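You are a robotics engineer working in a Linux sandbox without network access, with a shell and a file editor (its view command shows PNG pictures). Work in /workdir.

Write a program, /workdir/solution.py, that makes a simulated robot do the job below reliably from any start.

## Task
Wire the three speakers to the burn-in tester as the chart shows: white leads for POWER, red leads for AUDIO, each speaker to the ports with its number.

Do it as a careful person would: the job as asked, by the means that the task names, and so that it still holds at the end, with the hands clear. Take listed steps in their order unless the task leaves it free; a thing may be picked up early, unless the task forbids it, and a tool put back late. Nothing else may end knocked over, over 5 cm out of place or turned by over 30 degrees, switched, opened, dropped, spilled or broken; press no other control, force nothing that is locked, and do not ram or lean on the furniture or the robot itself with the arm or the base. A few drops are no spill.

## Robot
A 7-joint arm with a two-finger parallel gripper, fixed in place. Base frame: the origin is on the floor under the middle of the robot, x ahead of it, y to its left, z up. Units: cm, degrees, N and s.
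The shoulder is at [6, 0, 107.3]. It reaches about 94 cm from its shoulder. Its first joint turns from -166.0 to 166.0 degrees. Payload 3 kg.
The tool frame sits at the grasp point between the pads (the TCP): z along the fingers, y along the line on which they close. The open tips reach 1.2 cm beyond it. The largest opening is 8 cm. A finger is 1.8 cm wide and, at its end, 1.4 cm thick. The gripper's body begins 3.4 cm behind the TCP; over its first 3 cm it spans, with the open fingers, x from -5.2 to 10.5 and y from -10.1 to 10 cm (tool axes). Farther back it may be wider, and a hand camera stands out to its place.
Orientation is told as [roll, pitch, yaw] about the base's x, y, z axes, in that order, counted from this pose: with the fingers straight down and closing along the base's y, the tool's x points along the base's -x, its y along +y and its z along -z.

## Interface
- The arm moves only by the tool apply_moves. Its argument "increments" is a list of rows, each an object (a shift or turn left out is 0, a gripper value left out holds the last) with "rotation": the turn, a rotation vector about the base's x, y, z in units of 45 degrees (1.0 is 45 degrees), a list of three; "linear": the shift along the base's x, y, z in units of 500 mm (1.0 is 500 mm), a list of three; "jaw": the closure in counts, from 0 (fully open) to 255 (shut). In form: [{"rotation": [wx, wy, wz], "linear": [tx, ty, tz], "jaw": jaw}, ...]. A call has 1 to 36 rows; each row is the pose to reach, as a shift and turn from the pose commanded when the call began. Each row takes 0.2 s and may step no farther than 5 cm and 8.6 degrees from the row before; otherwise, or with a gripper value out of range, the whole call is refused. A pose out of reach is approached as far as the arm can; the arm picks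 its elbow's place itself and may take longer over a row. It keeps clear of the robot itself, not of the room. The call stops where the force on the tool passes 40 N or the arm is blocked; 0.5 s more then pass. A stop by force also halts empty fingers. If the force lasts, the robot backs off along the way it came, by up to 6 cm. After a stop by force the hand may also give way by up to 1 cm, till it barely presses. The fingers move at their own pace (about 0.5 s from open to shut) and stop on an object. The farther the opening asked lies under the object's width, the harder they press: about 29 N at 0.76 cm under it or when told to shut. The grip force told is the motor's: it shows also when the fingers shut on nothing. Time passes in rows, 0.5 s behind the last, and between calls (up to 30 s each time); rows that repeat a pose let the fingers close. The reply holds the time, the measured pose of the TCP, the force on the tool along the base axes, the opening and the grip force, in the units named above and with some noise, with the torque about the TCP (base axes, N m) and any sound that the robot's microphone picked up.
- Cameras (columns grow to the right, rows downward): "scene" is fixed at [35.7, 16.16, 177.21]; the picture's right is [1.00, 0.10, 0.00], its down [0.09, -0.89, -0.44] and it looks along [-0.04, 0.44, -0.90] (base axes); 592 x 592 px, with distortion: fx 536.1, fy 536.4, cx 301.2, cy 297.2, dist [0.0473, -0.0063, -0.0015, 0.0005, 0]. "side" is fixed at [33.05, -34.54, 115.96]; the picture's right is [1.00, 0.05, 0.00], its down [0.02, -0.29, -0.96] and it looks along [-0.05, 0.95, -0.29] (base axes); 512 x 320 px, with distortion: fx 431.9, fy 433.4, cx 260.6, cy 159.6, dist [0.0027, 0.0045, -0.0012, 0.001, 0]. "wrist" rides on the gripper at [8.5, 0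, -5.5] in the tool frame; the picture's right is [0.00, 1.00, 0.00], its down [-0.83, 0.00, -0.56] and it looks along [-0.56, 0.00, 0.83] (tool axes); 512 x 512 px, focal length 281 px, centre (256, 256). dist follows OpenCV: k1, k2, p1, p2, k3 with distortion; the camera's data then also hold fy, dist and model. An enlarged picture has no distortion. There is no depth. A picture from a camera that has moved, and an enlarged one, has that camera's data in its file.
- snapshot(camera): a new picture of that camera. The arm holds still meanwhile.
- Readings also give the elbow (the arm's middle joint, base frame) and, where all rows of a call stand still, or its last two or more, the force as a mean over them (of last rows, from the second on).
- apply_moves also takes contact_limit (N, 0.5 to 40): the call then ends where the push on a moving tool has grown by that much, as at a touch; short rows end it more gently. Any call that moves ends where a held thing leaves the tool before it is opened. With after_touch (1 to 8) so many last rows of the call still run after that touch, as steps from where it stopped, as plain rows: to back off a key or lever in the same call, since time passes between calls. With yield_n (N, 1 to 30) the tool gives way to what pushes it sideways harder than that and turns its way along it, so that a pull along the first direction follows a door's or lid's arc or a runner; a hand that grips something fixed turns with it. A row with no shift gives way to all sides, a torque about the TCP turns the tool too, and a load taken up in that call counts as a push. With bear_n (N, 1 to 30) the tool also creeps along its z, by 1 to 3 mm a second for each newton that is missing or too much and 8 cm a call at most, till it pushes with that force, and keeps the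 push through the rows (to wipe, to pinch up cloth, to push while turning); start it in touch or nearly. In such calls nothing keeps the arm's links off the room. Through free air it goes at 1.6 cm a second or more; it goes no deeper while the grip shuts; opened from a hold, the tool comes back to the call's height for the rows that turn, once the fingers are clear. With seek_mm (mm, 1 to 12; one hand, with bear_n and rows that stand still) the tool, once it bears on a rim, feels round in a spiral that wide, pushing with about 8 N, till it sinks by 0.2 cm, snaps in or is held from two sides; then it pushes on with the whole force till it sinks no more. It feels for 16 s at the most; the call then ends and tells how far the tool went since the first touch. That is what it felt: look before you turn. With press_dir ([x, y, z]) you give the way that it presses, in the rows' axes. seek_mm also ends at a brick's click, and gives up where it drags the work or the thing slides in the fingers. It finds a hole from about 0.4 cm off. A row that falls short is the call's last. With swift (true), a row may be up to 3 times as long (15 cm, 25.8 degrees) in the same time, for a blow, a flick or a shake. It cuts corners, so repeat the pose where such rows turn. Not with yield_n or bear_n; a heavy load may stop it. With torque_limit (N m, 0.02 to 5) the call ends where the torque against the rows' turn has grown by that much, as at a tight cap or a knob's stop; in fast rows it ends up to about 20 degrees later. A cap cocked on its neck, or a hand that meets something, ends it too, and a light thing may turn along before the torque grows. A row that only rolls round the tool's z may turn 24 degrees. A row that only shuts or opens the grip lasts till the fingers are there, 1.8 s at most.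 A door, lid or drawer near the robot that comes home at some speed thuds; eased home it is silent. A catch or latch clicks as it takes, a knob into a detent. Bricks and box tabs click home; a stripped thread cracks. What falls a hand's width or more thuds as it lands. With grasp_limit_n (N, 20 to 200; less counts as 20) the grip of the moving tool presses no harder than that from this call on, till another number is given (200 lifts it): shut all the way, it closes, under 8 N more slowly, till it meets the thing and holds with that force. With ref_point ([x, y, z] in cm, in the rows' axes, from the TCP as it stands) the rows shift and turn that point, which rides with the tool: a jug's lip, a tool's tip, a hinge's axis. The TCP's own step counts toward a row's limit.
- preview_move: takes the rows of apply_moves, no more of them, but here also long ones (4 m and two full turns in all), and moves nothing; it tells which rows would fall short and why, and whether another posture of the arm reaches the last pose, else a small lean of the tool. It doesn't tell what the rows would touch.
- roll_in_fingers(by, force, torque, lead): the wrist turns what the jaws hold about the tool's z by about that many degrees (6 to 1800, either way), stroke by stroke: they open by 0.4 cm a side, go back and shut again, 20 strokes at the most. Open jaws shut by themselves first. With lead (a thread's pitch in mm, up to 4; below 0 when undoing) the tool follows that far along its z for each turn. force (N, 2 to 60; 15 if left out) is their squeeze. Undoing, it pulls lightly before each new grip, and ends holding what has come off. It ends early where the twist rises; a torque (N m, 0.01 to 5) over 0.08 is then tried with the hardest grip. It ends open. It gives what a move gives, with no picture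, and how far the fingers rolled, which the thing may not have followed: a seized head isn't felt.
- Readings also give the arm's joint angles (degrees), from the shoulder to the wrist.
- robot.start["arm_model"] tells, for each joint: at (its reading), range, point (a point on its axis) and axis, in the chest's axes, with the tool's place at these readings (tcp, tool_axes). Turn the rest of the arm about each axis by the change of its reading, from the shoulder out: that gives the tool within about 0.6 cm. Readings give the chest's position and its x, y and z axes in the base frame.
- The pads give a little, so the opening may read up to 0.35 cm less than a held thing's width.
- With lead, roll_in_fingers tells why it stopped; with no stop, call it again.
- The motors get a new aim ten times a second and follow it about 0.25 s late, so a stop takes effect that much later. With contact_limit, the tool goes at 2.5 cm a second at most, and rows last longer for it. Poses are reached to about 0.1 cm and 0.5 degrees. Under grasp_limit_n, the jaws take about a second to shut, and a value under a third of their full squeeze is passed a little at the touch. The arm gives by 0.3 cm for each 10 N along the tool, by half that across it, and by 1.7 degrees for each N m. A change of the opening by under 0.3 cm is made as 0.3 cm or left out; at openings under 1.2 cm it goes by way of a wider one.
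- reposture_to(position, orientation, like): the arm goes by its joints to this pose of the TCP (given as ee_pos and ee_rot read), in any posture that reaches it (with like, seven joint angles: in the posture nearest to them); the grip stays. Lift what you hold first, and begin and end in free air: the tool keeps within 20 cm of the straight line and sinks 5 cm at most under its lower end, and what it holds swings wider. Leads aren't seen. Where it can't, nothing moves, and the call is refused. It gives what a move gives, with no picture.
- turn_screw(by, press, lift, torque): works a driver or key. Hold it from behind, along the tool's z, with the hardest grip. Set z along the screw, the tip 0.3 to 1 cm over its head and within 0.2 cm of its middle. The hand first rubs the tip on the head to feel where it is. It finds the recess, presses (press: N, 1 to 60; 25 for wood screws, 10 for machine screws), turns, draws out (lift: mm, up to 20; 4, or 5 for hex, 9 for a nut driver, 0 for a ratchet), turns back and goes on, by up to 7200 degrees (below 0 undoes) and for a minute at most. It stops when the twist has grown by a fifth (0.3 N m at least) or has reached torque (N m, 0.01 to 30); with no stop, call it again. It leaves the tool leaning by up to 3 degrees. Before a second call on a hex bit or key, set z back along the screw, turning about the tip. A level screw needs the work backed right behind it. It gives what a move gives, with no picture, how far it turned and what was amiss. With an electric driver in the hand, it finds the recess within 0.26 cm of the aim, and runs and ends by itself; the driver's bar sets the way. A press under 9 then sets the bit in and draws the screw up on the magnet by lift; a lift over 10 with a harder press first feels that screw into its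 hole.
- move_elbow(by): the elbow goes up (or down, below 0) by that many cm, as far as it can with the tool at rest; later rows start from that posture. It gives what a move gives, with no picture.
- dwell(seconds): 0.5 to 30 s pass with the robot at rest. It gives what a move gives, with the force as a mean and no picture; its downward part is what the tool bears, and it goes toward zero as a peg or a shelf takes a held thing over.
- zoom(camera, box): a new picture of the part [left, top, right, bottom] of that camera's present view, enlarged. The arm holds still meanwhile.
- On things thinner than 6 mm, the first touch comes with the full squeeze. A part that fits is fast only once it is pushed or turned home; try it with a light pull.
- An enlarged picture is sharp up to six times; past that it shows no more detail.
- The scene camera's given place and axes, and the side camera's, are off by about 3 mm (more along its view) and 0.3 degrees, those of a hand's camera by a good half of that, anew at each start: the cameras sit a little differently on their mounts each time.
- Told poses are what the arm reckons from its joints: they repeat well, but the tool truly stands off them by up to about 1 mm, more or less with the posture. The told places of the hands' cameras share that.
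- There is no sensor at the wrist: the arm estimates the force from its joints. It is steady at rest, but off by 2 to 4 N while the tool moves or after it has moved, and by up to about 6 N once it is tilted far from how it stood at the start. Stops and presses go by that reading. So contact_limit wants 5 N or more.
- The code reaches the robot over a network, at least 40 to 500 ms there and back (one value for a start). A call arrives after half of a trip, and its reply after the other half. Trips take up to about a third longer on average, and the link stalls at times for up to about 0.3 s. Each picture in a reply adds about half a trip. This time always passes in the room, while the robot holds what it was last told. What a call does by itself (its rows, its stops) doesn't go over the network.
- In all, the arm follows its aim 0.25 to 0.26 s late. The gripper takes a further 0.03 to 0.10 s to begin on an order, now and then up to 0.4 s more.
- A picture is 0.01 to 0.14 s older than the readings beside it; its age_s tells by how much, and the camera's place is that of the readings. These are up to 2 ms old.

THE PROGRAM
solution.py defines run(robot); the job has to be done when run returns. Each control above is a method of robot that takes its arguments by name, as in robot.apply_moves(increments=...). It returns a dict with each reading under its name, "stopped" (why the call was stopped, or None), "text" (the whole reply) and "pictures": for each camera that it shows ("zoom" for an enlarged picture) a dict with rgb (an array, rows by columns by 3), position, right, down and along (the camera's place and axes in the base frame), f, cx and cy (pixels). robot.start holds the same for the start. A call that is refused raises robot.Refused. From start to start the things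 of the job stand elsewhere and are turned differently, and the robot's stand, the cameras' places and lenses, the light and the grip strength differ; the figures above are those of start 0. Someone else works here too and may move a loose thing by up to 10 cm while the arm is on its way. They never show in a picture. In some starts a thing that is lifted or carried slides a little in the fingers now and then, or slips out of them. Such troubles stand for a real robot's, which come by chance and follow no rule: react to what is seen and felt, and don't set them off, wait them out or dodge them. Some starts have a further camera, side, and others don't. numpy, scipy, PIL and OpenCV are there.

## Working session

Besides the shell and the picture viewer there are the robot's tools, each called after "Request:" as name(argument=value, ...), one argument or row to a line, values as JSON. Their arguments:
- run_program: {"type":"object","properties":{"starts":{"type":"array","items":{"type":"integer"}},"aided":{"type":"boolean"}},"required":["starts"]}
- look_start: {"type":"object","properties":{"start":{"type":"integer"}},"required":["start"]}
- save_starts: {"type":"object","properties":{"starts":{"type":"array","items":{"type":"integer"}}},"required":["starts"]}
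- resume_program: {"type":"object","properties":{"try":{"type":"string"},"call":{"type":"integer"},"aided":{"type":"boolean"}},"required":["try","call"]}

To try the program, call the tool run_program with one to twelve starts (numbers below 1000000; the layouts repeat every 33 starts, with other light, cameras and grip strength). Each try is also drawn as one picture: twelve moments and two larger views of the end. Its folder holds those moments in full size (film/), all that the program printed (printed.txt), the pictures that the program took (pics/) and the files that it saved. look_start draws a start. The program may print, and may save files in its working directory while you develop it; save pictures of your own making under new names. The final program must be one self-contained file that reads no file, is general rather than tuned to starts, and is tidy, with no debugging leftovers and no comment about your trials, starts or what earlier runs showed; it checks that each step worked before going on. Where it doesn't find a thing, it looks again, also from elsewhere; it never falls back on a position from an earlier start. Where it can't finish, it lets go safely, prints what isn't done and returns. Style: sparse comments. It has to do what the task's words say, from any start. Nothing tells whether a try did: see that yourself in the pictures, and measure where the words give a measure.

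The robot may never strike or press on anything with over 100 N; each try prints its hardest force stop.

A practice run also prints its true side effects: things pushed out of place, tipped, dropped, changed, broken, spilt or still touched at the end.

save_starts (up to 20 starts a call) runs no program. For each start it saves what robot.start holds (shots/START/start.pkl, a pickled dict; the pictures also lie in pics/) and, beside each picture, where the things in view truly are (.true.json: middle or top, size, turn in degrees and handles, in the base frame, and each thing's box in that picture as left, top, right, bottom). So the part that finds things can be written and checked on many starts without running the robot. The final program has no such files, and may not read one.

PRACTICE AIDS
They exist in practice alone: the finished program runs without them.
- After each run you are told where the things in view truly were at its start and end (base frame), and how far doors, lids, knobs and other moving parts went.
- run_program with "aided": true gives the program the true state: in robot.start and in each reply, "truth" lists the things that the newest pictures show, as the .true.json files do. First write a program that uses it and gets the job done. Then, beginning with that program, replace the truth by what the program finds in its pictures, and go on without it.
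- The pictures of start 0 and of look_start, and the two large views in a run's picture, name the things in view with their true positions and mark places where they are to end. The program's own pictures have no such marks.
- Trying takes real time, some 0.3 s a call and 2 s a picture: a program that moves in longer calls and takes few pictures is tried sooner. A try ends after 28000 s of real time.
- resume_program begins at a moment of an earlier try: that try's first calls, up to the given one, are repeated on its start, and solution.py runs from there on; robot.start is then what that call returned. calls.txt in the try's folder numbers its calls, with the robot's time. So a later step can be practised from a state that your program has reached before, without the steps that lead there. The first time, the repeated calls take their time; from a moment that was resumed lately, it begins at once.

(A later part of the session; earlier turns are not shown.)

```bash
cd /workdir; cat src/40_leads.py
```

```text
# ---------------------------------------------------------------- seeing the leads

BODY, NECK, CABLE = 2.6, 1.0, 26.0
WIDTH = {"wide": 1.6, "slim": 1.2, "red": 1.04, "on edge": 0.9}
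THICK = {"wide": 0.9, "slim": 0.8, "red": 1.04}
TIP = {"wide": 0.9, "slim": 0.65, "red": 1.4, "on edge": 0.8}
COLOUR = {"wide": "white", "slim": "white", "red": "red", "on edge": "white"}
GRIPPED = {"wide": 1.52, "slim": 1.15, "red": 0.87}


def blur(image, sigma):
    return cv2.GaussianBlur(image.astype(np.float32), (0, 0), sigma)


def ramp(value, zero, one):
    return np.clip((value - zero) / (one - zero), 0, 1).astype(np.float32)


def disc(radius):
    return cv2.getStructuringElement(cv2.MORPH_ELLIPSE, (2 * int(radius) + 1,) * 2)


def direction(heading):
    a = np.radians(heading)
    return np.stack([-np.sin(a), np.cos(a)], -1)


def heading_of(d):
    return np.degrees(np.arctan2(-d[..., 0], d[..., 1]))


def placed(at, heading, local):
    """Points given as (ahead, to the left) of poses on the mat."""
    d = direction(heading)[..., None, :]
    return np.asarray(at)[..., None, :] + local[:, :1] * d + local[:, 1:] * d[..., ::-1] * vec(-1, 1)


def raised(xy, z):
    return np.concatenate([xy, np.full(np.shape(xy)[:-1] + (1,), z)], -1)


def resample(line, step):
    along = np.r_[0, np.cumsum(np.linalg.norm(np.diff(line, axis=0), axis=1))]
    marks = np.arange(0, along[-1], step)
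    return np.c_[np.interp(marks, along, line[:, 0]), np.interp(marks, along, line[:, 1])]


def patch(along, across):
    return np.array(list(itertools.product(along, across)), float)


class Plug:
    """A plug on the mat; at is the middle of its body."""

    def __init__(self, kind, at, heading, score=0.0):
        self.kind, self.at, self.heading, self.score = kind, np.asarray(at, float), float(wrap(heading)), score

    def point(self, forward):
        return self.at + forward * direction(self.heading)

    def same_as(self, other, distance, angle):
        return np.linalg.norm(self.at - other.at) < distance and abs(wrap(self.heading - other.heading)) < angle


class Map:
    """Pictures from one place, laid out on the mat, with how white and how red each spot is."""

    def __init__(self, views, span_x, span_y, step, mat_edge=None, level=0.45):
        self.corner, self.step, self.eye, self.level = vec(span_x[0], span_y[0]), step, views[0].p, level
        points = grid(level * Z, X, Y, span_x, span_y, step)
        self.x, self.y = points[..., 0], points[..., 1]
        self.rgb, mat = np.zeros(points.shape, np.float32), np.ones(points.shape, np.float32)
        self.seen = np.zeros(self.x.shape, bool)
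        for view in views:
            rgb, inside = view.sample(points).astype(np.float32), view.shows(points, 1)
            self.rgb[inside], mat[inside] = rgb[inside], self.mat_colour(rgb, inside)[inside]
            self.seen |= inside
        r, g, b = blur(self.rgb, 0.04 / step).transpose(2, 0, 1) + 1
        self.bare = (r / b < 1.3 * mat[..., 0] / mat[..., 2]) & self.seen
        self.mat_edge = self.find_edges() if mat_edge is None else mat_edge
        self.shade = {"white": (g / mat[..., 1] - 1) / (np.minimum(2.0, 250 / mat[..., 1]) - 1), "red": (r - g) / mat[..., 1]}
        self.shade["white"] *= ramp(r / b, 0.6, 0.8)
        rim = self.y[:, 0] < self.mat_edge[1] + 0.1
        if rim.any():
            usual = np.median(b[rim & (self.y[:, 0] > self.mat_edge[1] - 1.6)], axis=0) if (rim & (self.y[:, 0] > self.mat_edge[1] - 1.6)).any() else b[0]
            usual = ndimage.median_filter(usual, int(7 / step), mode="mirror")
            self.shade["white"][rim] = (b[rim] - usual) / np.maximum(np.minimum(0.3 * usual, 252 - usual), 12)
        self.ink = {"white": ramp(self.shade["white"], 0.2, 0.7), "red": ramp((r - g) / (r + g), 0.12, 0.4)}
        away = (abs(self.x) < 17.2) & (self.y > 0)
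        if self.eye[2] > 25:
            outline = cv2.convexHull(self.cell(self.seen_at(TESTER_OUTLINE)).astype(np.int32))
            away |= cv2.fillConvexPoly(np.zeros(self.x.shape, np.uint8), outline, 1) > 0
        away |= ~self.seen | (self.x < self.mat_edge[0] + 0.15) | (self.y < self.mat_edge[1] - 1.9)
        solid = ~self.bare & ~away & (self.y > self.mat_edge[1])
        self.solid = cv2.morphologyEx(solid.astype(np.uint8), cv2.MORPH_OPEN, disc(2.0 / step))
        away |= cv2.dilate(self.solid, np.ones((int(0.9 / step),) * 2, np.uint8)) > 0
        for colour in self.ink:
            self.ink[colour][away] = 0
            self.shade[colour] = np.where(away, 0, np.maximum(self.shade[colour], 0)).astype(np.float32)
        self.hidden = away.astype(np.float32)
        self.leads = np.maximum(self.ink["white"], self.ink["red"])

    def mat_colour(self, rgb, inside):
        """The colour of the bare mat about each spot."""
        blue = (inside & (rgb[..., 2] > 1.4 * rgb[..., 0]) & (rgb[..., 2] > 50)).astype(np.float32)
        size = np.maximum((vec(*blue.shape[::-1]) * self.step * 2).astype(int), 2)
        weight, total = (blur(cv2.resize(a, size, interpolation=cv2.INTER_AREA), 4) for a in (blue, rgb * blue[..., None]))
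        mean = (rgb * blue[..., None]).sum((0, 1)) / max(blue.sum(), 1) + 1
        return cv2.resize(((total + 1e-3 * mean) / (weight[..., None] + 1e-3)).astype(np.float32), blue.shape[::-1])

    def find_edges(self):
        rows = self.bare[:, (self.x[0] > -30) & (self.x[0] < 40)].mean(1) > 0.3
        cols = self.bare[(self.y[:, 0] > -20) & (self.y[:, 0] < 0)].mean(0) > 0.3
        return vec(self.x[0, cols.argmax()], self.y[rows.argmax(), 0])

    def seen_at(self, points):
        """Where points in space show in the map."""
        return (self.eye + (points - self.eye) * (self.eye[2] - self.level) / (self.eye[2] - points[..., 2:]))[..., :2]

    def cell(self, xy):
        return (xy - self.corner) / self.step

    def read(self, image, xy):
        c = self.cell(xy)
        return ndimage.map_coordinates(image, [c[..., 1], c[..., 0]], order=1, mode="constant")

    def plug_score(self, kind, at, heading):
        ink, half, tip = self.ink[COLOUR[kind]], WIDTH[kind] / 2, BODY / 2 + TIP[kind]

        def mean(along, across):
            return self.read(ink, placed(at, heading, patch(along, across))).mean(-1)
        length = np.linspace(-1.05, 1.05, 5)
        flanks = np.stack([mean(length, [s * (half + 0.3)]) for s in (1, -1)])
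        shoulders = np.stack([mean([-2.0, -2.4], [s * max(half - 0.1, 0.55)]) for s in (1, -1)])
        beyond = mean([1.75, 2.2] if kind == "red" else [tip + 0.35, tip + 0.8], [-0.25, 0, 0.25])
        return (mean(length, [0.14 - half, half - 0.14]) + 0.5 * mean(length, [0]) + 0.5 * mean([-1.7, -2.1, -2.5, -2.9], [0]) - 1
                - 0.3 * flanks.min(0) - 0.2 * flanks.mean(0) - 0.2 * shoulders.min(0) - 0.1 * shoulders.mean(0) - 0.35 * beyond
                - 0.12 * (kind == "on edge"))

    def polish(self, kind, at, heading):
        moves = np.array(list(itertools.product((0, -1, 1), repeat=3)))
        for size in (0.2, 0.2, 0.1, 0.1, 0.05):
            ats, headings = at + size * moves[:, :2], heading + 25 * size * moves[:, 2]
            scores = self.plug_score(kind, ats, headings)
            near = np.exp((scores - scores.max()) / 0.02)
            at, heading = near @ ats / near.sum(), near @ headings / near.sum()
        return Plug(kind, at, heading, float(self.plug_score(kind, at[None], vec(heading))[0]))

    def plugs(self, kinds):
        """The plugs of these kinds, all of one colour, the clearest first."""
        every = max(1, int(round(0.24 / self.step)))
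        thick = blur(self.ink[COLOUR[kinds[0]]], 0.3 / self.step)[::every, ::every] > 0.66
        ats = np.c_[self.x[::every, ::every][thick], self.y[::every, ::every][thick]]
        headings, found = np.arange(0, 360, 12.0), []
        for kind in kinds if len(ats) else ():
            scores = self.plug_score(kind, ats[:, None], headings[None])
            for _ in range(14):
                i, j = np.unravel_index(scores.argmax(), scores.shape)
                if scores[i, j] < 0.35:
                    break
                found.append(self.polish(kind, ats[i], headings[j]))
                scores[np.linalg.norm(ats - ats[i], axis=1) < 0.9] = 0
        kept = []
        for plug in sorted(found, key=lambda p: -p.score):
            axis = placed(plug.at, plug.heading, patch([-1, 0, 1], [0]))
            if plug.score > 0.5 and all(cKDTree(placed(k.at, k.heading, patch(np.linspace(-1.5, 1.3, 8), [0]))).query(axis)[0].min() > 0.7 for k in kept):
                kept.append(plug)
        return kept

    def breadth(self, plug):
        across = np.arange(-1.1, 1.11, 0.05)
        cuts = self.read(self.shade["white"], placed(plug.at, plug.heading, patch(np.linspace(-0.8, 0.8, 7), across)))
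        cuts = cuts.reshape(7, -1)
        return float(np.median(ramp(cuts / max(np.percentile(cuts, 75), 0.1), 0.6, 0.9).sum(1)) * 0.05)

    def trace(self, colour, start, heading, ends):
        """Follows a cable for its whole length; gives its best course and the best one to each of the plugs."""
        pace, bends = 0.5, vec(0, -6, 6, -13, 13, -22, 22, -34, 34)
        cover = np.maximum(self.ink[colour], np.maximum(0.75 * self.leads, 0.7 * self.hidden))
        fan = patch([0], [-0.3, -0.15, 0, 0.15, 0.3])
        at = np.repeat(placed(start, heading, fan), 5, 0)
        way = heading + np.tile(vec(-24, -12, 0, 12, 24), 5)
        cost, history, arrivals = np.zeros(25), [(at, None)], {}

        def course(n, i):
            points = []
            for places, parents in history[n::-1]:
                points.append(places[i])
                i = i if parents is None else parents[i]
            return np.array(points[::-1])
        for n in range(1, int((CABLE + 3.5) / pace)):
            parent = np.repeat(np.arange(len(at)), len(bends))
            bend = np.tile(bends, len(at))
            way = way[parent] + bend
            at = at[parent] + pace * direction(way)
            middle, left, right = self.read(self.shade[colour], placed(at, way, patch([0], [0, 0.26, -0.26]))).T
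            ridge = ramp((middle - np.maximum(left, right)) / np.maximum(middle, 0.3), -0.15, 0.25)
            gap = 1 - self.read(cover, placed(at, way, patch([-0.25, 0], [0]))).mean(1)
            cost = cost[parent] + 2.5 * gap + 0.25 * (1 - ridge) + (bend / 20) ** 2
            order = np.argsort(cost)
            order = order[cost[order] < cost[order[0]] + 12]
            key = np.round(np.c_[at / 0.18, way % 360 / 11]).astype(np.int64)[order] @ [10 ** 6, 10 ** 2, 1]
            keep = order[np.sort(np.unique(key, return_index=True)[1])[:400]]
            at, way, cost = at[keep], way[keep], cost[keep]
            history.append((at, parent[keep]))
            if n == int(CABLE / pace):
                loose_end = course(n, 0)
            for j, plug in enumerate(ends if n * pace > CABLE - 3.5 else ()):
                forward, aside = ((plug.point(-BODY / 2 - NECK) - at) @ np.c_[direction(plug.heading), direction(plug.heading + 90)]).T
                length = n * pace + forward
                total = (cost * CABLE / (n * pace) + (np.maximum(abs(length - CABLE) - 0.6, 0) / 0.6) ** 2 + (aside / 0.3) ** 2
                         + (wrap(way - plug.heading) / 35) ** 2 + 99 * (abs(forward) > 0.3))
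                i = total.argmin()
                if total[i] < min(30, arrivals.get(j, (30,))[0]):
                    arrivals[j] = total[i], course(n, i), length[i]
        return loose_end, arrivals


def front_edge(view, plug):
    """How far the front of a plug's body lies ahead of where it was thought to be."""
    ahead, left = (np.r_[direction(plug.heading + a), 0] for a in (0, 90))
    top = np.r_[plug.point(BODY / 2), THICK[plug.kind] - 0.03]
    strip = view.sample(grid(top, left, ahead, (-0.16, 0.16), (-1.0, 1.0), 0.02)).mean(1)
    tone = strip[:, 0] - strip[:, 1] if plug.kind == "red" else strip.sum(1)
    drop = -ndimage.gaussian_filter1d(tone, 1.5, order=1)
    first = np.argmax(drop > 0.4 * drop.max())
    return (first + drop[first:first + 6].argmax()) * 0.02 - 1.0


class End:
    """A free plug with its cable; the other end is in this port of the tester, or is the mate lying on the mat."""

    def __init__(self, colour, plug, cable, port=None, mate=None, margin=0.0):
        self.colour, self.plug, self.port, self.mate = colour, plug, port, mate
        self.line = np.array(([plug.at] if plug else []) + list(cable) + ([mate.at] if mate else []))
        self.margin, self.sure = margin, margin > 4
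        self.loose = self.sure and port is None
        self.over = []  # the leads that cross this one, and how surely they lie on top

    def same_lead(self, other):
        return other is self or self.mate is not None and other.plug is self.mate

    def burden(self):
        """What speaks against lifting this lead: loose ones on top of it would be carried off."""
        return sum(surely * (3 if other.port is not None else 14) for other, surely in self.over)


def crossings(a, b):
    a = resample(a, 0.1)
    apart = cKDTree(resample(b, 0.1)).query(a)[0]
    labels, count = ndimage.label(apart < 0.4)
    closest = [i for i, in ndimage.minimum_position(apart, labels, range(1, count + 1))] if count else []
    return [a[i] for i in closest if apart[i] < 0.1]


def dimming(view, end, other, at):
    """How much darker a cable is right beside another one, as it is where it passes under that one."""
    line = resample(end.line, 0.04)
    across = direction(heading_of(np.gradient(ndimage.gaussian_filter1d(line, 4, axis=0, mode="nearest"), axis=0)) + 90)
    apart = np.where(np.linalg.norm(line - at, axis=1) < 3, cKDTree(resample(other.line, 0.04)).query(line)[0], 9)
    cuts = raised(line[:, None] + across[:, None] * np.linspace(-0.08, 0.08, 5)[:, None], 0.45)
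    tone = view.sample(cuts)[..., 0 if end.colour == "red" else 2].max(1) + 1.0
    beside = tone[(apart > 0.15) & (apart < 0.45)]
    return 1 - np.percentile(beside, 25) / np.percentile(tone[apart < 1.2], 75) if len(beside) else 0.0


def find_ends(survey, colour, ports, loose, plugged, last_seen):
    """Pairs the plugs of one colour with the ports in use, and so many loose leads' plugs with each other."""
    seated = cKDTree(np.array([survey.seen_at(port - d * Y) for port in plugged for d in np.arange(0, 3, 0.3)] + [(99, 99)]))
    plugs = [plug for plug in survey.plugs(["wide", "slim", "on edge"] if colour == "white" else ["red"])
             if seated.query(plug.at)[0] > 0.9][:len(ports) + 2 * loose + 2]
    slimness = [ramp(survey.breadth(p), 1.55, 1.2) if colour == "white" else 0.0 for p in plugs]
    roots = [(survey.seen_at(TESTER_PORTS[i][1] - (BODY + NECK) * Y), 180.0) for i in ports]
    roots += [(p.point(-BODY / 2 - NECK), p.heading + 180) for p in plugs]
    traces = [survey.trace(colour, at, heading, plugs) for at, heading in roots]
    first = len(ports)

    def link(a, b):
        tries = [traces[a][1].get(b - first)] + [traces[b][1].get(a - first)] * (a >= first)
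        cost = min([t[0] for t in tries if t], default=99)
        if colour == "white":
            cost += 4 * (1 - (slimness[b - first] if a < first else abs(slimness[a - first] - slimness[b - first])))
        before = last_seen.get(ports[a]) if a < first else None
        if before and before.same_as(plugs[b - first], 0.8, 12):
            cost = min(cost, 20) - 6
        return cost

    def pairings(rest, spare):
        if not rest:
            yield 0.0, {}
            return
        a = rest[0]
        for cost, pairs in pairings(rest[1:], spare):
            yield cost + (20 if a < first else 3 + 10 * ramp(plugs[a - first].score, 0.5, 0.9)), pairs
        for b in rest[1:]:
            if b >= first and (a < first or spare) and link(a, b) < 30:
                for cost, pairs in pairings([n for n in rest[1:] if n != b], spare - (a >= first)):
                    yield cost + link(a, b), {a: b, b: a, **pairs}
    ranked = sorted(pairings(list(range(len(roots))), loose), key=lambda t: t[0])
    best, pairs = ranked[0]
    ends = []
    for a, plug in enumerate(plugs, first):
        b = pairs.get(a)
        margin = min([c for c, other in ranked if min(other.get(a, first), first) != min(pairs.get(a, first), first)] + [best + 30]) - best
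        if b is None:
            if plug.score > 0.8:
                plug.kind = plug.kind if colour == "red" else "slim" if slimness[a - first] > 0.5 else "wide"
                ends.append(End(colour, plug, traces[a][0], margin=margin * (loose > 0 and all(p in pairs for p in range(first)))))
            continue
        if a - first in traces[b][1]:
            cable = traces[b][1][a - first][1][::-1]
        else:
            cable = traces[a][0] if b < first else traces[a][1][b - first][1]
        if colour == "white":
            plug.kind = "slim" if b < first or survey.breadth(plug) < survey.breadth(plugs[b - first]) else "wide"
        ends.append(End(colour, plug, cable, ports[b] if b < first else None, None if b < first else plugs[b - first], margin))
    return ends + [End(colour, None, traces[a][0][::-1], ports[a]) for a in range(first) if a not in pairs]
```

```bash
cd /workdir; cat src/50_plan.py
```

```text
# ---------------------------------------------------------------- planning

HIGH_ABOVE, HOVER = 27.0, 12.0
PICK = {"tester": (32.0, 2.4), "speaker": (20.0, 2.0)}  # lean of the hand; grasp point behind the plug's front
PLUG_IN_LEAN = {"tester": 34.0, "speaker": 20.0}

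HAND_POINTS = np.array(
    [(x, y, z) for x, z in ((-2.0, -3.4), (2.0, -3.4), (-2.8, -8), (2.8, -8)) for y in np.linspace(-10.3, 10.3, 15)]
    + [(x, y, z) for x, z in ((-5.3, -4.55), (-3.6, -4.55), (-5.3, -8.2), (7.55, -6.35), (9.7, -5.05), (11.1, -7.0), (5.5, -9))
       for y in (-1.3, 1.3)]
    + [(5 * np.cos(a), 5 * np.sin(a), z) for a in np.arange(0, 6.2, np.pi / 4) for z in (-11, -18)]
    + [(x, s * y, z) for x in (-1, 1) for s in (-1, 1) for y, z in ((2.7, 1.2), (3.9, -2.3))])


def tip_height(lean):
    """Height of the TCP when the finger tips touch the mat."""
    a = np.radians(lean)
    return 1.2 * np.cos(a) + 0.85 * np.sin(a)


def nearer(xy):
    """The hand comes in high from the robot's side, which spares reach."""
    return vec(xy[0], min(xy[1], 0.75 * xy[1] - 5))


class Room:
    """Heights of what stands on the bench, with a margin round it."""
    CORNER, STEP = vec(-70, -70), 0.5

    def __init__(self, survey, plugged):
        x, y = self.CORNER[:, None, None] + self.STEP * np.mgrid[:240, :320][::-1]
        self.height = np.zeros(x.shape, np.float32)
        xy = np.stack([x, y], -1)
        solid = survey.read(survey.solid.astype(np.float32), xy) > 0.5
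        red = survey.read(survey.rgb[..., 0] / (survey.rgb[..., 1] + 1), xy) > 1.6
        labels, count = ndimage.label(solid)
        for i in range(1, count + 1):
            self.height[labels == i] = 4.5 if red[labels == i].mean() > 0.5 else 10
        blocks = [(0, 19.8, 2, 10, 1.5), (0, 17.1, 0, 12, 6.2), (0, 16.6, 0, 8, 16.4), (0, 32, 11.5, 60, 70), (0, 99, 22, 60, 70),
                  (75, 25.5, -26, 60, 12)] + [(p[0], 0.8, -4, 0, p[2] + 0.4) for p in plugged]
        for middle, half, near, far, top in blocks:
            self.height = np.maximum(self.height, top * ((abs(x - middle) <= half) & (y >= near) & (y <= far)))
        self.height = cv2.dilate(self.height.astype(np.float32), disc(1))
        self.height[self.height > 0] += 0.3

    def top(self, xy):
        i = np.clip(np.round((xy - self.CORNER) / self.STEP).astype(int), 0, np.array(self.height.shape[::-1]) - 1)
        return self.height[i[..., 1], i[..., 0]]

    def hits(self, p, r):
        points = p[..., None, :] + HAND_POINTS @ np.swapaxes(r, -1, -2)
        top = self.top(points[..., :2])
        return ((top > 0) & (points[..., 2] < top)).any(-1)

    def blocks(self, stops):
        path = [stops[0]] + [pose for a, b in zip(stops, stops[1:]) for pose in between(*a, *b, 1.5, 4)]
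        return self.hits(np.array([p for p, _ in path]), np.array([r for _, r in path])).any()


def grasp_pose(at, heading, side):
    lean, back = PICK[side]
    return raised(at + (BODY / 2 - back) * direction(heading), tip_height(lean)), hand(heading, lean)


def tip_rise(view, p, r, kind, side):
    """How far a held plug's tip stands above where it would if it lay level, from how its ends show between the fingers."""
    lean, back = PICK[side]
    axes, floor = r @ hand(0, lean).T, tip_height(lean)

    def outline(x, y, z, outward):
        start = p + axes @ vec(x, y, z - floor)
        strip = view.sample(grid(start, axes[:, 0], outward * axes[:, 2], (-0.05, 0.05), (-0.55, 0.6), 0.01)).mean(1)
        tone = strip[:, 0] - strip[:, 1] if kind == "red" else strip.mean(1)
        dark = np.argmax(tone < tone.min() + max(14, 0.3 * (np.median(tone[:15]) - tone.min())))
        if dark >= 3 and ndimage.gaussian_filter1d(tone, 1.5, order=1)[max(0, dark - 4):dark + 2].min() < -2:
            return outward * (dark * 0.01 - 0.55)
    front = outline(0, back, THICK[kind], 1)
    if front is None or abs(front) > 0.34:
        raise Trouble("the plug has shifted in the fingers")
    corners = [outline(s * (WIDTH[kind] / 2 - 0.27), back - BODY, 0, -1) for s in (1, -1) if kind != "red"]
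    rear = max([c for c in corners if c is not None and abs(c - front) < 0.3], default=None)
    note('inhand', kind, front, rear)
    front -= 0.04
    rear = min(0.5 * front, 0.06 - 0.7 * front) if rear is None else rear - 0.08
    if kind == "wide" and rear - front > 0.045:  # nose down: the front hides behind the rear
        front = min(front, 0.0)
    return front + (front - rear) * TIP[kind] / BODY


def crowding(survey, plug):
    """How much of other leads lies on or by a plug, where the fingers would come down."""
    half = WIDTH[plug.kind] / 2
    fingers = patch(np.arange(-1.9, 0.3, 0.1), [s * (half + d) for s in (1, -1) for d in np.arange(0.45, 2.0, 0.1)])
    flanks = patch(np.arange(0.3, 1.3 + TIP[plug.kind], 0.1), [s * (half + d) for s in (1, -1) for d in (0.45, 0.6)])
    other = survey.ink["white" if plug.kind == "red" else "red"]
    on_top = survey.read(other, placed(plug.at, plug.heading, patch(np.arange(-2, 1.0, 0.1), np.arange(-half, half, 0.1))))
    beside = survey.read(survey.leads, placed(plug.at, plug.heading, np.r_[fingers, flanks]))
    return ((beside > 0.6).sum() + (on_top > 0.6).sum()) * 0.01


def show_pose(port, side):
    """Holding a plug up to the camera, with a speaker's black face behind it."""
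    speaker = min(SPEAKERS, key=lambda x: abs(x - port[0]))
    return vec(speaker + np.copysign(2.5, port[0] - speaker), -7.0, 13.9 if side == "tester" else 15.3), hand(0, PLUG_IN_LEAN[side])


# For each of the tester's ports: where a hanging lead is let down, so that the six free ends fan out.
LAYING = np.array([(-33, -7), (-30, -11.3), (-24, -15.6), (23, -14.5), (30, -10.5), (35, -6)])


def laying_stops(index):
    x, y = LAYING[index]
    side, lean = np.sign(x), PLUG_IN_LEAN["tester"]
    return [(vec(x, y, 34), hand(15 * (index == 0), lean)), (vec(x - 2 * side, y, 26), hand(0, lean)),
            (vec(x - 12 * side, 0.5 * y - 4, 17), hand(0, lean))]


def laid_course(index):
    """About where the lead of a port comes to lie."""
    x, (far, y) = TESTER_PORTS[index][1][0], LAYING[index]
    return resample(np.array([(x, -3), (1.05 * x, -12), (0.7 * x + 0.3 * far, 0.4 * y - 15), (0.97 * far, y - 7)]), 0.5)


class Job:
    """Taking one plug to one port."""

    def __init__(self, end, side, index, port):
        self.end, self.side, self.index, self.port = end, side, index, port
        self.posture = None

    def stops(self, plug):
        """From above the plug, down to it, and on to showing it to the camera."""
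        p, r = grasp_pose(plug.at, plug.heading, self.side)
        lean, clear = PLUG_IN_LEAN[self.side], min(p[1], -12.5)
        stops = [(raised(nearer(p), HIGH_ABOVE), r), (raised(p[:2], HOVER), r), (p, r), (p + 2.5 * Z, r)]
        if p[1] > clear + 1:
            stops.append((vec(p[0], clear, 6.5), r))
        if self.side == "tester":
            stops.append((vec(p[0], clear, 22), r))
            rest = laying_stops(self.index)
            stops.append((vec(0.6 * p[0] + 0.4 * rest[0][0][0], clear, 32), hand(plug.heading / 2, lean)))
        else:
            rest = [(vec(np.clip(p[0], self.port[0] - 8, self.port[0] + 8), max(clear, -15.0), 12), hand(0, lean))]
            stops.append(((stops[-1][0] + rest[0][0]) / 2 + 2 * Z, hand(plug.heading / 2, lean)))
        return stops + rest + [show_pose(self.port, self.side)]

    def plan(self, arm, room, plug):
        """The strain on the arm; infinite if the hand would hit something."""
        stops = self.stops(plug)
        if room.blocks(stops[:-1]):
            return np.inf
        r = stops[-1][1]
        stops += [(self.port + vec(0, -6, 0), r), (self.port + vec(0, -2, 1), r), (vec(self.port[0], -10, HIGH_ABOVE), r)]
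        strain, self.posture = arm.best_posture(stops)
        return strain


def wrist_place(arm, p, r):
    """Where the wrist is, from the shoulder."""
    return p - Kinematics.HAND[2] * r[..., 2] - (arm.kin.shoulder - arm.origin) @ arm.axes


def stretch(arm, p, r):
    """How far the arm has to reach at the least, from its shoulder to its wrist joint."""
    x, y, z = np.moveaxis((wrist_place(arm, p, r)[..., None, :] @ r)[..., 0, :], -1, 0)
    return np.hypot(np.hypot(x, y) + Kinematics.HAND[0], z)


class Goodness:
    """How far a plug's pose lies inside (above 0) or outside the poses from which it can be taken, in cm."""

    def __init__(self, arm, room, survey, side):
        self.corner, self.step = vec(-46, -34, -180), vec(1.5, 1.5, 10)
        x, y, heading = self.corner[:, None, None, None] + self.step[:, None, None, None] * np.mgrid[:66, :31, :36]
        p, r = grasp_pose(np.stack([x, y], -1), heading, side)
        bearing = heading - heading_of(wrist_place(arm, p, r))
        good = (~room.hits(p, r) & (stretch(arm, p, r) < 66.5) & (bearing > -125) & (abs(heading) < 140)
                & (x > survey.mat_edge[0] + 2) & (y > survey.mat_edge[1]))
        depth = [ndimage.distance_transform_edt(m, sampling=(1.5, 1.5, 1.2)) for m in (good, ~good)]
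        self.depth = depth[0] - depth[1]

    def __call__(self, at, heading):
        index = (np.concatenate([at, wrap(heading)[..., None]], -1) - self.corner) / self.step
        return ndimage.map_coordinates(self.depth, np.moveaxis(index, -1, 0), order=1, mode="nearest")


def resting_shapes(port):
    """Natural ways for a loose lead to lie, or one that comes from this port: points 1 cm apart, from the plug back."""
    if port is None:
        x, y, heading = np.mgrid[-20:31:2.5, -21:-7:2, -120:121:15].reshape(3, -1)
        return placed(np.c_[x, y], heading, patch(-np.arange(31), [0]))
    bend, middle = np.mgrid[-140:141:14, 7:20:2].reshape(2, -1, 1)
    courses = 180 + bend * ramp(np.arange(28), middle - 7, middle + 7)
    return (root(port) + np.cumsum(direction(courses), 1))[:, ::-1]


def root(port):
    return TESTER_PORTS[port][1][:2] - (0, BODY + NECK)


class Hold:
    """A grip on a lead, so many cm from a plug; the course is the cable's way toward that plug once it is gripped."""

    def __init__(self, cost, link, at, course, flip, lean, gap):
        self.cost, self.link, self.at, self.course, self.flip, self.lean, self.gap = cost, link, at, course, flip, lean, gap

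    def pose(self, xy, height=0.0, swing=0.0):
        return raised(xy, tip_height(self.lean) + height), hand(self.course + self.flip + swing, self.lean)


class Shift:
    """Lifting a lead and laying it down in a new shape, in which its plug can be taken."""

    def __init__(self, cost, end, hold, shape, swing, roots, outcome):
        self.cost, self.end, self.hold, self.tied, self.outcome, self.posture = cost, end, hold, bool(roots), outcome, None
        at, goal, length = hold.at, shape[hold.link], len(shape) - hold.link
        clear = vec(at[0], min(at[1], -12.5))
        if roots:
            lift, anchor = min(8, length / 3.5), np.mean(roots, 0)
            way = [(at, 2.5, 0), ((at + clear) / 2, lift, 0), ((clear + goal) / 2, lift, swing / 2), (goal, lift, swing)]
            way = [(anchor + (xy - anchor) * min(1, 0.85 * length / np.linalg.norm(xy - anchor)), z, s) for xy, z, s in way]
        else:
            tail, ahead = shape[-1], unit(goal - shape[-1])
            way = [(at, 2.5, 0), (clear, 5, 0), (clear, 0.7 * length, 0), ((clear + tail + 7 * ahead) / 2, length + 1, swing / 2)]
            way += [(tail + d * ahead, z, swing) for d, z in ((7, length + 1), (9, length - 6), (0.62 * length, 0.5 * length))]
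        way = [(nearer(at), HIGH_ABOVE, 0), (at, HOVER, 0), (at, 0, 0)] + way + [(goal, z, swing) for z in (2.5, 0, HOVER)]
        self.stops = [hold.pose(*stop) for stop in way]


class ShiftPlanner:
    """Finds shifts of one lead, which may come from any of these ports, or is loose if there are none."""

    def __init__(self, arm, room, survey, goodness, ends, end, ports):
        self.arm, self.room, self.survey, self.end, self.roots = arm, room, survey, end, [root(port) for port in ports]
        strangers = [e for e in ends if not end.same_lead(e)]
        lines = [np.concatenate([[(99, 99)]] + [resample(e.line, 0.2) for e in group])
                 for group in (strangers, [e for e in strangers if not e.loose])]
        self.others, self.tied_others = cKDTree(np.r_[self.other_ink(), lines[0]]), cKDTree(lines[1])
        self.shapes = shapes = np.concatenate([resting_shapes(port) for port in ports or [None]])
        self.headings = heading_of(shapes[:, 0] - shapes[:, 2])
        self.depth, self.space = goodness(shapes[:, 0], self.headings), self.others.query(shapes)[0]
        plugs = cKDTree([e.plug.at for e in strangers if e.plug] + [(99, 99)])
        self.clutter = (0.06 * (self.space < 1).sum(1) + 0.3 * (plugs.query(shapes)[0] < 2.5).sum(1)
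                        + np.maximum(0, survey.mat_edge + (2.5 if ports else 4.5) - shapes).sum((1, 2))
                        + (room.top(shapes[:, :26 if ports else None]) > 0).sum(1))

    def other_ink(self):
        survey = self.survey
        inked = np.c_[survey.x[::2, ::2].ravel(), survey.y[::2, ::2].ravel()][survey.leads[::2, ::2].ravel() > 0.6]
        inked = inked[cKDTree(resample(self.end.line, 0.2)).query(inked)[0] > 0.45]
        for plug in filter(None, (self.end.plug, self.end.mate)):
            local = (inked - plug.at) @ np.c_[direction(plug.heading), direction(plug.heading + 90)]
            inked = inked[(abs(local[:, 0] - 0.3) > 2.7) | (abs(local[:, 1]) > WIDTH[plug.kind] / 2 + 0.35)]
        return inked

    def holds(self, chain, plug, failures):
        courses = np.unwrap(heading_of(chain[:-1] - chain[1:])[::-1] % 360, period=360)[::-1]
        for link in [0] * (plug is not None) + [4, 5, 6, 7, 8, 10, 12, 14, 16, 18]:
            if link > len(chain) - 9:
                break
            at, course = chain[link], courses[max(link - 1, 0):link + 1].mean()
            if link and self.survey.read(self.survey.leads, at[None])[0] < 0.5 or at[1] < self.survey.mat_edge[1] - 1.5:
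                continue
            found, tried = [], sum(np.linalg.norm(at - f) < 2.5 for f in failures)
            for askew, spare in itertools.product((0, 25, -25, 45, -45, 62, -62)[:7 if link else 5], (2.2, 1.1)):
                gap = (0.4 if link else WIDTH[plug.kind]) + spare + 1.8 * np.tan(np.radians(abs(askew)))
                feet = placed(at, course + askew, patch((-0.8, 0, 0.8), np.linspace(-gap / 2 - 1.3, gap / 2 + 1.3, 17)))
                cost = (0.3 * link + (askew / 28) ** 2 - 0.2 * spare + 3 * tried + 6 * (self.others.query(feet)[0].min() < 0.3)
                        + 30 * (self.tied_others.query(feet)[0].min() < 0.4))
                for flip, lean in itertools.product((0, 180), (0, 15, 30)):
                    hold = Hold(cost + lean / 20, link, at, course + askew, flip, lean, gap)
                    if not self.room.hits(*hold.pose(at)) and stretch(self.arm, *hold.pose(at)) < 71:
                        found.append(hold)
            for flip in (0, 180):
                best = {(h.course, h.lean): h for h in sorted(found, key=lambda h: -h.cost) if h.flip == flip}
                yield from sorted(best.values(), key=lambda h: h.cost)[:2]

    def layings(self, hold, toll=0.0, far_end=False):
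        """A few good ways to lay the lead down from this hold."""
        shapes = self.shapes[:, ::-1] if far_end else self.shapes
        doubt, goals = 2.5 * far_end + 0.2 * hold.link, shapes[:, hold.link]
        course = heading_of(shapes[:, max(hold.link - 1, 0)] - shapes[:, hold.link + 1])
        swings = course % 360 - hold.course if self.roots else wrap(course - hold.course)
        cost = (toll + hold.cost + 2.5 * far_end + self.clutter + np.maximum(0, 3.5 + doubt - self.depth) + abs(swings) / 80
                + 1.5 * np.maximum(0, 4 + doubt / 2 - self.space[:, :3].min(1)) + 0.03 * np.linalg.norm(goals - hold.at, axis=1))
        for place in self.roots:
            cost += 99 * (np.linalg.norm(goals - place, axis=1) > 0.89 * (28 - hold.link))
            cost += abs(heading_of(place - goals) - heading_of(place - hold.at)) / 20 / len(self.roots)
        best = np.argsort(cost)[:150]
        pose = hold.pose(goals[best], 0, swings[best])
        best = best[~self.room.hits(*pose) & (stretch(self.arm, *pose) < 69) & (cost[best] < 90)]
        return [Shift(cost[i], self.end, hold, shapes[i], swings[i], self.roots, Plug("red", self.shapes[i, 0], self.headings[i]))
                for i in best[[k for k in (0, 3, 10, 30) if k < len(best)]]]

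    def options(self, failures, toll):
        chain = resample(self.end.line, 1.0)
        found = [shift for hold in self.holds(chain, self.end.plug, failures) for shift in self.layings(hold, toll)]
        if self.end.mate and not self.roots:
            found += [shift for hold in self.holds(chain[::-1], self.end.mate, failures) for shift in self.layings(hold, toll, True)]
        return found
```

```bash
cd /workdir; cat src/60_work.py
```

```text
# ---------------------------------------------------------------- the work

def note(*a):
    pass


class Wiring:
    ROUNDS = 48

    def __init__(self, robot):
        self.robot, self.arm = robot, Arm(robot)
        self.speakers = list(SPEAKERS)
        self.done = {"tester": set(), "speaker": set()}
        self.failures, self.last_seen, self.tidied, self.ends = [], {}, 0, []
        self.survey = self.room = self.mat_edge = self.on_top = None

    @property
    def side(self):
        """The speakers' plugs would be in the hand's way, so the tester comes first."""
        return "speaker" if len(self.done["tester"]) == 6 or self.done["speaker"] else "tester"

    def port(self, side, index):
        kind, place = TESTER_PORTS[index]
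        if side == "tester":
            return place
        return vec(self.speakers[index % 3] + (1.9 if kind == "red" else -1.9), 0, HIGH)

    def travel(self, stops):
        _, posture = self.arm.best_posture(stops)
        if posture is None:
            raise Trouble("a pose is out of reach")
        self.arm.begin(stops, posture)

    def sightings(self):
        """Pictures in which to look for the tester: those of the start, then new ones with the arm swung round."""
        pictures = self.robot.start["pictures"]
        yield from (View(pictures[camera]) for camera in ("scene", "wrist", "side") if camera in pictures)
        ahead = heading_of(self.arm.p)
        for heading in ahead + vec(0, 40, -40, 80, -80, 120, -120):
            try:
                self.travel([(raised(40 * direction(heading), self.arm.kin.shoulder[2] + 18), hand(heading, 0))])
            except Trouble:
                continue
            yield self.arm.photo()
            yield View(self.robot.snapshot(camera="scene")["pictures"]["scene"])

    def find_tester(self):
        arm = self.arm
        for view in self.sightings():
            found = find_buttons(view, arm.kin.shoulder[2] - 18)
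            if found:
                arm.shift_frame(*found)
                self.travel([(vec(0, -20, 38), hand(0, 0))])
                closer = find_buttons(arm.photo(), BUTTONS[2])
                note('found', *found, closer and closer[0], closer and closer[1])
                if closer:
                    return arm.shift_frame(*closer)
                arm.shift_frame(-arm.origin @ arm.axes, -found[1])
        raise Trouble("the tester was not found")

    def calibrate(self):
        arm = self.arm
        stops = [(vec(0, -24, HIGH_ABOVE), hand(0, 0)), (vec(0, -26, 11), hand(0, 0))]
        stops += [(vec(x, -10, 10.5), hand(0, 22)) for x in (-10, 0, 10)] + [(vec(10, -12, HIGH_ABOVE), hand(0, 10))]
        self.travel(stops)
        arm.go(stops[1], gap=8.1)
        sights = [(arm.zoom_pixel((256 + 128 * side, 370), 6), side, arm.width) for side in (-1, 1)]
        arm.grip(0)
        shut = arm.zoom_pixel((256, 370), 6)
        arm.mount_shift, arm.mount_turn, miss = fit_mount(sights + [(shut, side, arm.width) for side in (-1, 1)])
        views = []
        for stop in stops[2:5]:
            arm.go(stop, gap=8.1)
            views.append(arm.zoom(vec(stop[0][0], 0, 7.5), 2.1))
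        origin, yaw, res = fit_tester(views)
        note('calibrated', arm.mount_shift, miss, origin, yaw, res, views)
        arm.go(stops[5])
        arm.shift_frame(origin, yaw)

    def look_around(self):
        arm = self.arm
        self.travel([(vec(5, -17, 48), hand(0, -12))])
        views = [arm.zoom(vec(x, -12, 0), 2.6) for x in (-25, 35, 5)]
        self.survey = Map(views, (-42, 50), (-29, 10), 0.08, self.mat_edge)
        self.mat_edge = self.survey.mat_edge
        plugged = [self.port(side, i) for side in self.done for i in self.done[side]]
        self.room, self.ends = Room(self.survey, plugged), []
        for colour, group in GROUPS.items():
            waiting, loose = self.waiting(colour), len(set(group) - self.done["tester"])
            if loose or waiting:
                self.ends += find_ends(self.survey, colour, waiting, loose, plugged, self.last_seen)
        self.last_seen = {e.port: e.plug for e in self.ends if e.port is not None and e.sure}
        note('survey', self.survey, self.ends, views)
        self.find_layers()

    def waiting(self, colour):
        return sorted(set(GROUPS[colour]) & self.done["tester"] - self.done["speaker"])

    def find_layers(self):
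        """Finds out which lead lies on top wherever two cross."""
        leads = [e for i, e in enumerate(self.ends) if not any(e.same_lead(other) for other in self.ends[:i])]
        for a, b in itertools.combinations(leads, 2):
            for at in crossings(a.line, b.line) if self.side == "speaker" or None in (a.port, b.port) else ():
                if a.colour == b.colour:
                    view = self.arm.zoom(raised(at, 0.45), 6)
                    darker = (dimming(view, a, b, at) - dimming(view, b, a, at)) / (0.04 if a.colour == "red" else 0.015)
                    note('crossing', view, at, darker, a.line, b.line)
                else:
                    darker = 2 * np.subtract(*(self.survey.read(self.survey.ink[e.colour], at[None])[0] for e in (b, a)))
                for end in self.ends:
                    end.over += [(other, ramp(sign * darker, -1, 1)) for own, other, sign in ((a, b, 1), (b, a, -1)) if end.same_lead(own)]

    def check_ports(self):
        """Strikes off the ports that show an empty hole; tells whether there were any."""
        self.travel([(vec(0, -24, HIGH_ABOVE), hand(0, 15))])
        count = sum(map(len, self.done.values()))
        for side, index in [(side, index) for side in self.done for index in self.done[side]]:
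            port = self.port(side, index)
            view = self.arm.zoom(port, 6)
            score = find_hole(view, plug_kind(side, index), port, 0.3)[1]
            note('port', view, side, index, score)
            if score > 0.8:
                self.done[side].discard(index)
        return sum(map(len, self.done.values())) < count

    def job_for(self, end):
        if self.side == "speaker":
            index = min(self.waiting(end.colour)) if end.port is None else end.port
        else:
            index = next(i for i in GROUPS[end.colour] if i not in self.done["tester"])
        return Job(end, self.side, index, self.port(self.side, index))

    def heads(self):
        """The ends that are to be plugged in at this stage, and those not told apart yet."""
        if self.side == "speaker":
            return [e for e in self.ends if not e.loose and self.waiting(e.colour)]
        return [e for e in self.ends if e.port is None and not (e.sure and e.plug.kind == "slim" and e.mate)
                and set(GROUPS[e.colour]) - self.done["tester"]]

    def choose_job(self):
        """The best job, and the ends of leads that had better be shifted first."""
        heads, rated, easy = self.heads(), [], []
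        for end in (e for e in heads if e.sure and (self.side, e.plug.kind) != ("tester", "slim")):
            job, plug = self.job_for(end), end.plug
            crowd = crowding(self.survey, plug)
            tried = sum(np.linalg.norm(plug.at - f) < 2.5 for f in self.failures)
            strain = job.plan(self.arm, self.room, plug) if plug.at[1] > self.mat_edge[1] - 0.8 else np.inf
            if self.side == "tester":
                course = cKDTree(laid_course(job.index))
                buried = [e for e in heads if not end.same_lead(e) and course.query(e.line)[0].min() < 1]
                harm = sum(1.5 if e.colour == "red" else 3 for e in buried)
            else:
                buried, harm = heads, abs(self.port("tester", end.port)[0]) / 4
            if self.on_top and plug.same_as(self.on_top, 8, 60):
                buried, harm = [], -10
            note('job', plug.kind, plug.at, round(plug.heading), job.index, round(crowd, 2), round(strain, 1), round(harm, 1), round(end.burden(), 1))
            if strain < TOO_AWKWARD:
                easy.append(end)
                if crowd < 0.25 and tried < 2:
                    rated.append((0.3 * strain + 40 * crowd + 6 * tried + harm + end.burden(), job, buried))
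        if not rated:
            return None, heads
        _, job, buried = min(rated, key=lambda t: t[0])
        covering = [e for e in heads if e.loose and any(e.same_lead(other) and surely > 0.6 for other, surely in job.end.over)]
        return job, covering + [e for e in buried if (e.sure or not e.plug) and e not in covering and not any(map(e.same_lead, easy))]

    def planner(self, end, goodness):
        ports = [] if end.loose else [end.port] if end.sure or not end.plug else self.waiting(end.colour)
        return ShiftPlanner(self.arm, self.room, self.survey, goodness, self.ends, end, ports)

    def choose_shift(self, awkward, worth):
        goodness, options, best = Goodness(self.arm, self.room, self.survey, self.side), [], None
        stuck = cKDTree([e.plug.at for e in awkward if e.plug] + [(99, 99)])
        in_the_way = [e for e in self.ends if not e.loose and e not in awkward and stuck.query(e.line[:24])[0].min() < 2.5]
        for end in awkward + in_the_way:
            options += self.planner(end, goodness).options(self.failures, end.burden() + 6 * (end in in_the_way))
        for shift in sorted(options, key=lambda s: s.cost)[:200]:
            if shift.cost > (best.cost - 1 if best else worth):
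                break
            if self.room.blocks(shift.stops):
                continue
            strain, shift.posture = self.arm.best_posture(shift.stops)
            if strain < TOO_AWKWARD:
                after = self.job_for(shift.end).plan(self.arm, self.room, shift.outcome) if shift.end in awkward else 0
                shift.cost += 0.15 * strain + min(8, 0.1 * after)
                best = shift if best is None or shift.cost < best.cost else best
        return best

    def touch_down(self, p, r, clear):
        """Lowers the open fingers until they all but touch the mat."""
        arm = self.arm
        arm.go((p + 1.5 * Z, r))
        for _ in range(2):
            arm.line(p - 0.3 * Z, r, step=0.15, rest=0, contact_limit=6)
            if arm.p[2] < p[2] + clear:
                arm.line(raised(p[:2], arm.p[2] + (0.04 if arm.stopped else 0.2)), r)
                return
        raise Trouble("the fingers came down on something")

    def look_closely(self, seen):
        view = self.arm.zoom(raised(seen.at, 0.4), 2.6)
        close = Map([view], seen.at[0] + vec(-5, 5), seen.at[1] + vec(-5, 5), 0.04, self.mat_edge)
        plugs = [plug for plug in close.plugs([seen.kind] + ["on edge"] * (seen.kind != "red")) if plug.same_as(seen, 1.2, 20)]
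        note('close', view, close, seen, plugs)
        if not plugs:
            raise Trouble("the plug is no longer where it was seen")
        plug = Plug(seen.kind, plugs[0].at, plugs[0].heading)
        return plug if plugs[0].kind == "on edge" else Plug(plug.kind, plug.point(front_edge(view, plug) + 0.05), plug.heading)

    def take(self, job):
        arm, kind = self.arm, job.end.plug.kind
        stops = job.stops(job.end.plug)
        arm.begin(stops, job.posture)
        arm.go(stops[1], gap=WIDTH[kind] + 1.0)
        stops = job.stops(self.look_closely(job.end.plug))
        self.touch_down(*stops[2], 0.25)
        arm.grip(0)
        note('gripped', kind, arm.p, arm.width)
        if kind != "red" and 0.55 < arm.width < 1:
            self.topple()
        if not -0.13 < arm.width - GRIPPED[kind] < 0.15:
            raise Trouble("the fingers did not close on the plug")
        self.last_seen.pop(job.end.port, None)
        arm.go(*stops[3:])
        if arm.width < GRIPPED[kind] - 0.2:
            raise Trouble("the plug slipped out")

    def push(self, touch, level, limit):
        """Pushes along the port in small steps; tells whether the plug snapped home, is blocked on the rim, or is part way in."""
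        arm, rest, sent, outcome = self.arm, self.arm.force.copy(), self.arm.p.copy(), "part way"
        met, load = None, np.zeros(3)
        for _ in range(30):
            step = 0.15 * Y + (touch - arm.p) * vec(0.5, 0, 0.5) * (arm.p[1] < touch[1])
            if load[1] < -10:
                step += load * vec(0.01, 0, 0.015)
            if met is not None and arm.p[1] > met + 0.2 and level > arm.p[2] + 0.05:
                step += min(level - arm.p[2], 0.12) * Z
            sent += step
            arm.line(arm.p + step, arm.r)
            load = arm.force - rest
            met = arm.p[1] if met is None and load[1] < -2.5 else met
            note('push', arm.p - touch, load, arm.width, "snap" in arm.reply["text"], arm.stopped)
            if "snap" in arm.reply["text"]:
                outcome = "home"
            elif load[1] < -15 and arm.p[1] < met + 0.09 and arm.p[1] < touch[1] + 0.75:
                outcome = "blocked"
            if outcome != "part way" or arm.stopped or load[1] < -33 or arm.p[1] > limit:
                break
        if not arm.stopped:
            arm.line(arm.p + (arm.p - sent), arm.r)
        return outcome

    def push_from_behind(self, hole, kind, limit):
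        """A stiff plug slides in the fingers, so they take it by the neck and push on its shoulders."""
        arm, r = self.arm, self.arm.r
        arm.grip(WIDTH[kind] + 0.5)
        behind = hole - (BODY + 0.6 * TIP[kind]) * Y - r @ vec(-0.9, 0, 1.2) - 0.25 * Z
        arm.go((vec(hole[0], behind[1], arm.p[2]), r), (behind, r))
        arm.grip(0)
        note('regrip', arm.zoom_pixel((256, 352), 4), arm.width)
        return self.push(behind - Y, behind[2] + 0.12, limit) if arm.holding else "lost"

    def plug_in(self, job):
        arm, kind = self.arm, job.end.plug.kind
        r, limit = hand(0, PLUG_IN_LEAN[job.side]), -2.1 if job.side == "tester" else -1.6
        lean, back = PICK[job.side]
        view = arm.zoom_pixel((256, 352), 6)
        note('held', view, kind, job.side)
        rise = tip_rise(view, arm.p, arm.r, kind, job.side)
        tip = r @ hand(0, lean).T @ vec(0, back + TIP[kind], THICK[kind] / 2 - tip_height(lean) + rise)
        arm.go((job.port + vec(0, -5.5, -0.3), r))
        view = arm.zoom(job.port, 5)
        hole, score = find_hole(view, kind, job.port, 0.3)
        note('hole', view, hole - job.port, score)
        if score < 0.7:
            hole = job.port
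        for aside, up in ((0, 0), (0, 0.17), (0, -0.17), (0.17, 0), (-0.17, 0), (0, 0.34), (0, -0.34)):
            touch = hole - tip + vec(aside, 0, up)
            arm.go((vec(arm.p[0], min(arm.p[1], touch[1] - 0.6), arm.p[2]), r), (touch - 0.6 * Y, r))
            arm.line(touch - 0.15 * Y, r)
            outcome = self.push(touch, (hole - tip)[2] + rise - 0.08, limit)
            if outcome != "blocked":
                break
            note('retry')
        if outcome == "part way":
            outcome = self.push_from_behind(hole, kind, limit)
        note('pushed', kind, job.side, job.index, outcome)
        if outcome != "home":
            arm.go((arm.p - 3.5 * Y, r))
            raise Trouble("the plug did not snap in")
        arm.grip(WIDTH[kind] + 0.8)
        self.done[job.side].add(job.index)
        arm.go((arm.p + vec(0, -0.6, 2), r), (vec(arm.p[0], -6, arm.p[2] + 8), r), (vec(arm.p[0], -10, HIGH_ABOVE), r))

    def put_back(self, job):
        """Carries a plug that did not go in to a free spot on the mat."""
        arm = self.arm
        course = 360.0 if job.side == "speaker" and job.end.plug.heading < 0 else 0.0
        hold = Hold(0, 0, vec(arm.p[0], -12.5), course, 0, PICK[job.side][0], 0)
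        arm.go((vec(arm.p[0], min(arm.p[1], -6), arm.p[2]), arm.r), (vec(arm.p[0], -11, max(arm.p[2], 10)), arm.r))
        shifts = self.planner(job.end, Goodness(arm, self.room, self.survey, job.side)).layings(hold)
        for shift in shifts:
            stops = shift.stops[5:-2]
            if not self.room.blocks(stops) and arm.strain_from_here(stops) < TOO_AWKWARD:
                note('put back', shift.outcome.at, shift.outcome.heading)
                self.on_top = shift.outcome
                return arm.go(*stops)

    def do_job(self, job):
        self.take(job)
        try:
            self.plug_in(job)
        except Trouble:
            if self.arm.holding and job.index not in self.done[job.side]:
                self.put_back(job)
            raise

    def do_shift(self, shift):
        arm, stops = self.arm, shift.stops
        note('shift', shift.cost, vars(shift.hold), stops[-2][0], shift.outcome.at, shift.outcome.heading)
        arm.begin(stops, shift.posture)
        arm.go(stops[1], gap=shift.hold.gap)
        self.touch_down(*stops[2], 0.6)
        arm.grip(0)
        note('gripped', 'cable', arm.p, arm.width)
        if not arm.holding:
            raise Trouble("the fingers missed the lead")
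        if shift.hold.link == 0 and shift.end.colour == "white" and 0.55 < arm.width < 1:
            self.topple()
        arm.go(*stops[3:-2], **({"contact_limit": 7} if shift.tied else {}))
        self.let_go()

    def topple(self):
        """Tips over the white plug in the fingers, which stands on its edge."""
        raise Trouble("the plug stood on its edge")

    def let_go(self):
        """Lays down what the fingers hold, and rises clear."""
        arm = self.arm
        lean = np.degrees(np.arccos(min(1, -arm.r[2, 2])))
        if arm.holding and arm.p[2] > tip_height(lean) + 0.6:
            if arm.p[1] > -11 and arm.p[2] > 7:
                arm.line(vec(arm.p[0], -12, arm.p[2]))
            arm.line(raised(arm.p[:2], min(arm.p[2], 6)), contact_limit=15 if arm.p[2] < 9 else 40, rest=0)
            arm.line(raised(arm.p[:2], tip_height(lean) + 0.25), contact_limit=8, rest=0, step=0.4)
        arm.grip(max(arm.width, 1.0) + 0.8)
        if abs(arm.p[0]) < 18 and arm.p[1] > -5 and arm.p[2] > 2.5:
            arm.line(vec(arm.p[0], -6, arm.p[2] + 3))
        arm.line(raised(arm.p[:2], max(arm.p[2], HOVER)))
        arm.line(raised(nearer(arm.p), max(arm.p[2], HIGH_ABOVE)))

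    def step(self):
        """Looks, and then plugs one end in or moves a lead to where it can be taken; False if there is no way on."""
        self.look_around()
        job, awkward = self.choose_job()
        if job is None and any(e.plug is None for e in self.ends) and self.check_ports():
            return True
        shift = None
        if awkward and (job is None or self.tidied < 2):
            shift = self.choose_shift(awkward, 10 + job.end.burden() if job else 90)
        self.on_top = shift and shift.outcome
        if shift:
            self.tidied += 1
            self.failures.append(shift.hold.at)
            self.do_shift(shift)
        elif job:
            self.failures.append(job.end.plug.at)
            self.do_job(job)
            self.failures, self.tidied = [], 0
        return bool(job or shift)

    def work(self):
        self.find_tester()
        self.calibrate()
        idle = 0
        for _ in range(self.ROUNDS):
            try:
                if len(self.done["speaker"]) == 6 and not self.check_ports():
                    break
                idle = 0 if self.step() else idle + 1
                if idle == 2:
                    note('stuck')
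                    break
            except Trouble as trouble:
                note('trouble', str(trouble), self.arm.stopped)
                self.let_go()

    def report(self):
        missing = [f"the {'POWER' if i < 3 else 'AUDIO'} lead {i % 3 + 1} is not in the {side}"
                   for side in self.done for i in range(6) if i not in self.done[side]]
        print("Not done: " + "; ".join(missing) + "." if missing else "All six leads are plugged in at both ends.")


def run(robot):
    wiring = Wiring(robot)
    try:
        wiring.work()
    except (Trouble, robot.Refused) as trouble:
        print("Stopped:", trouble)
    wiring.report()
```

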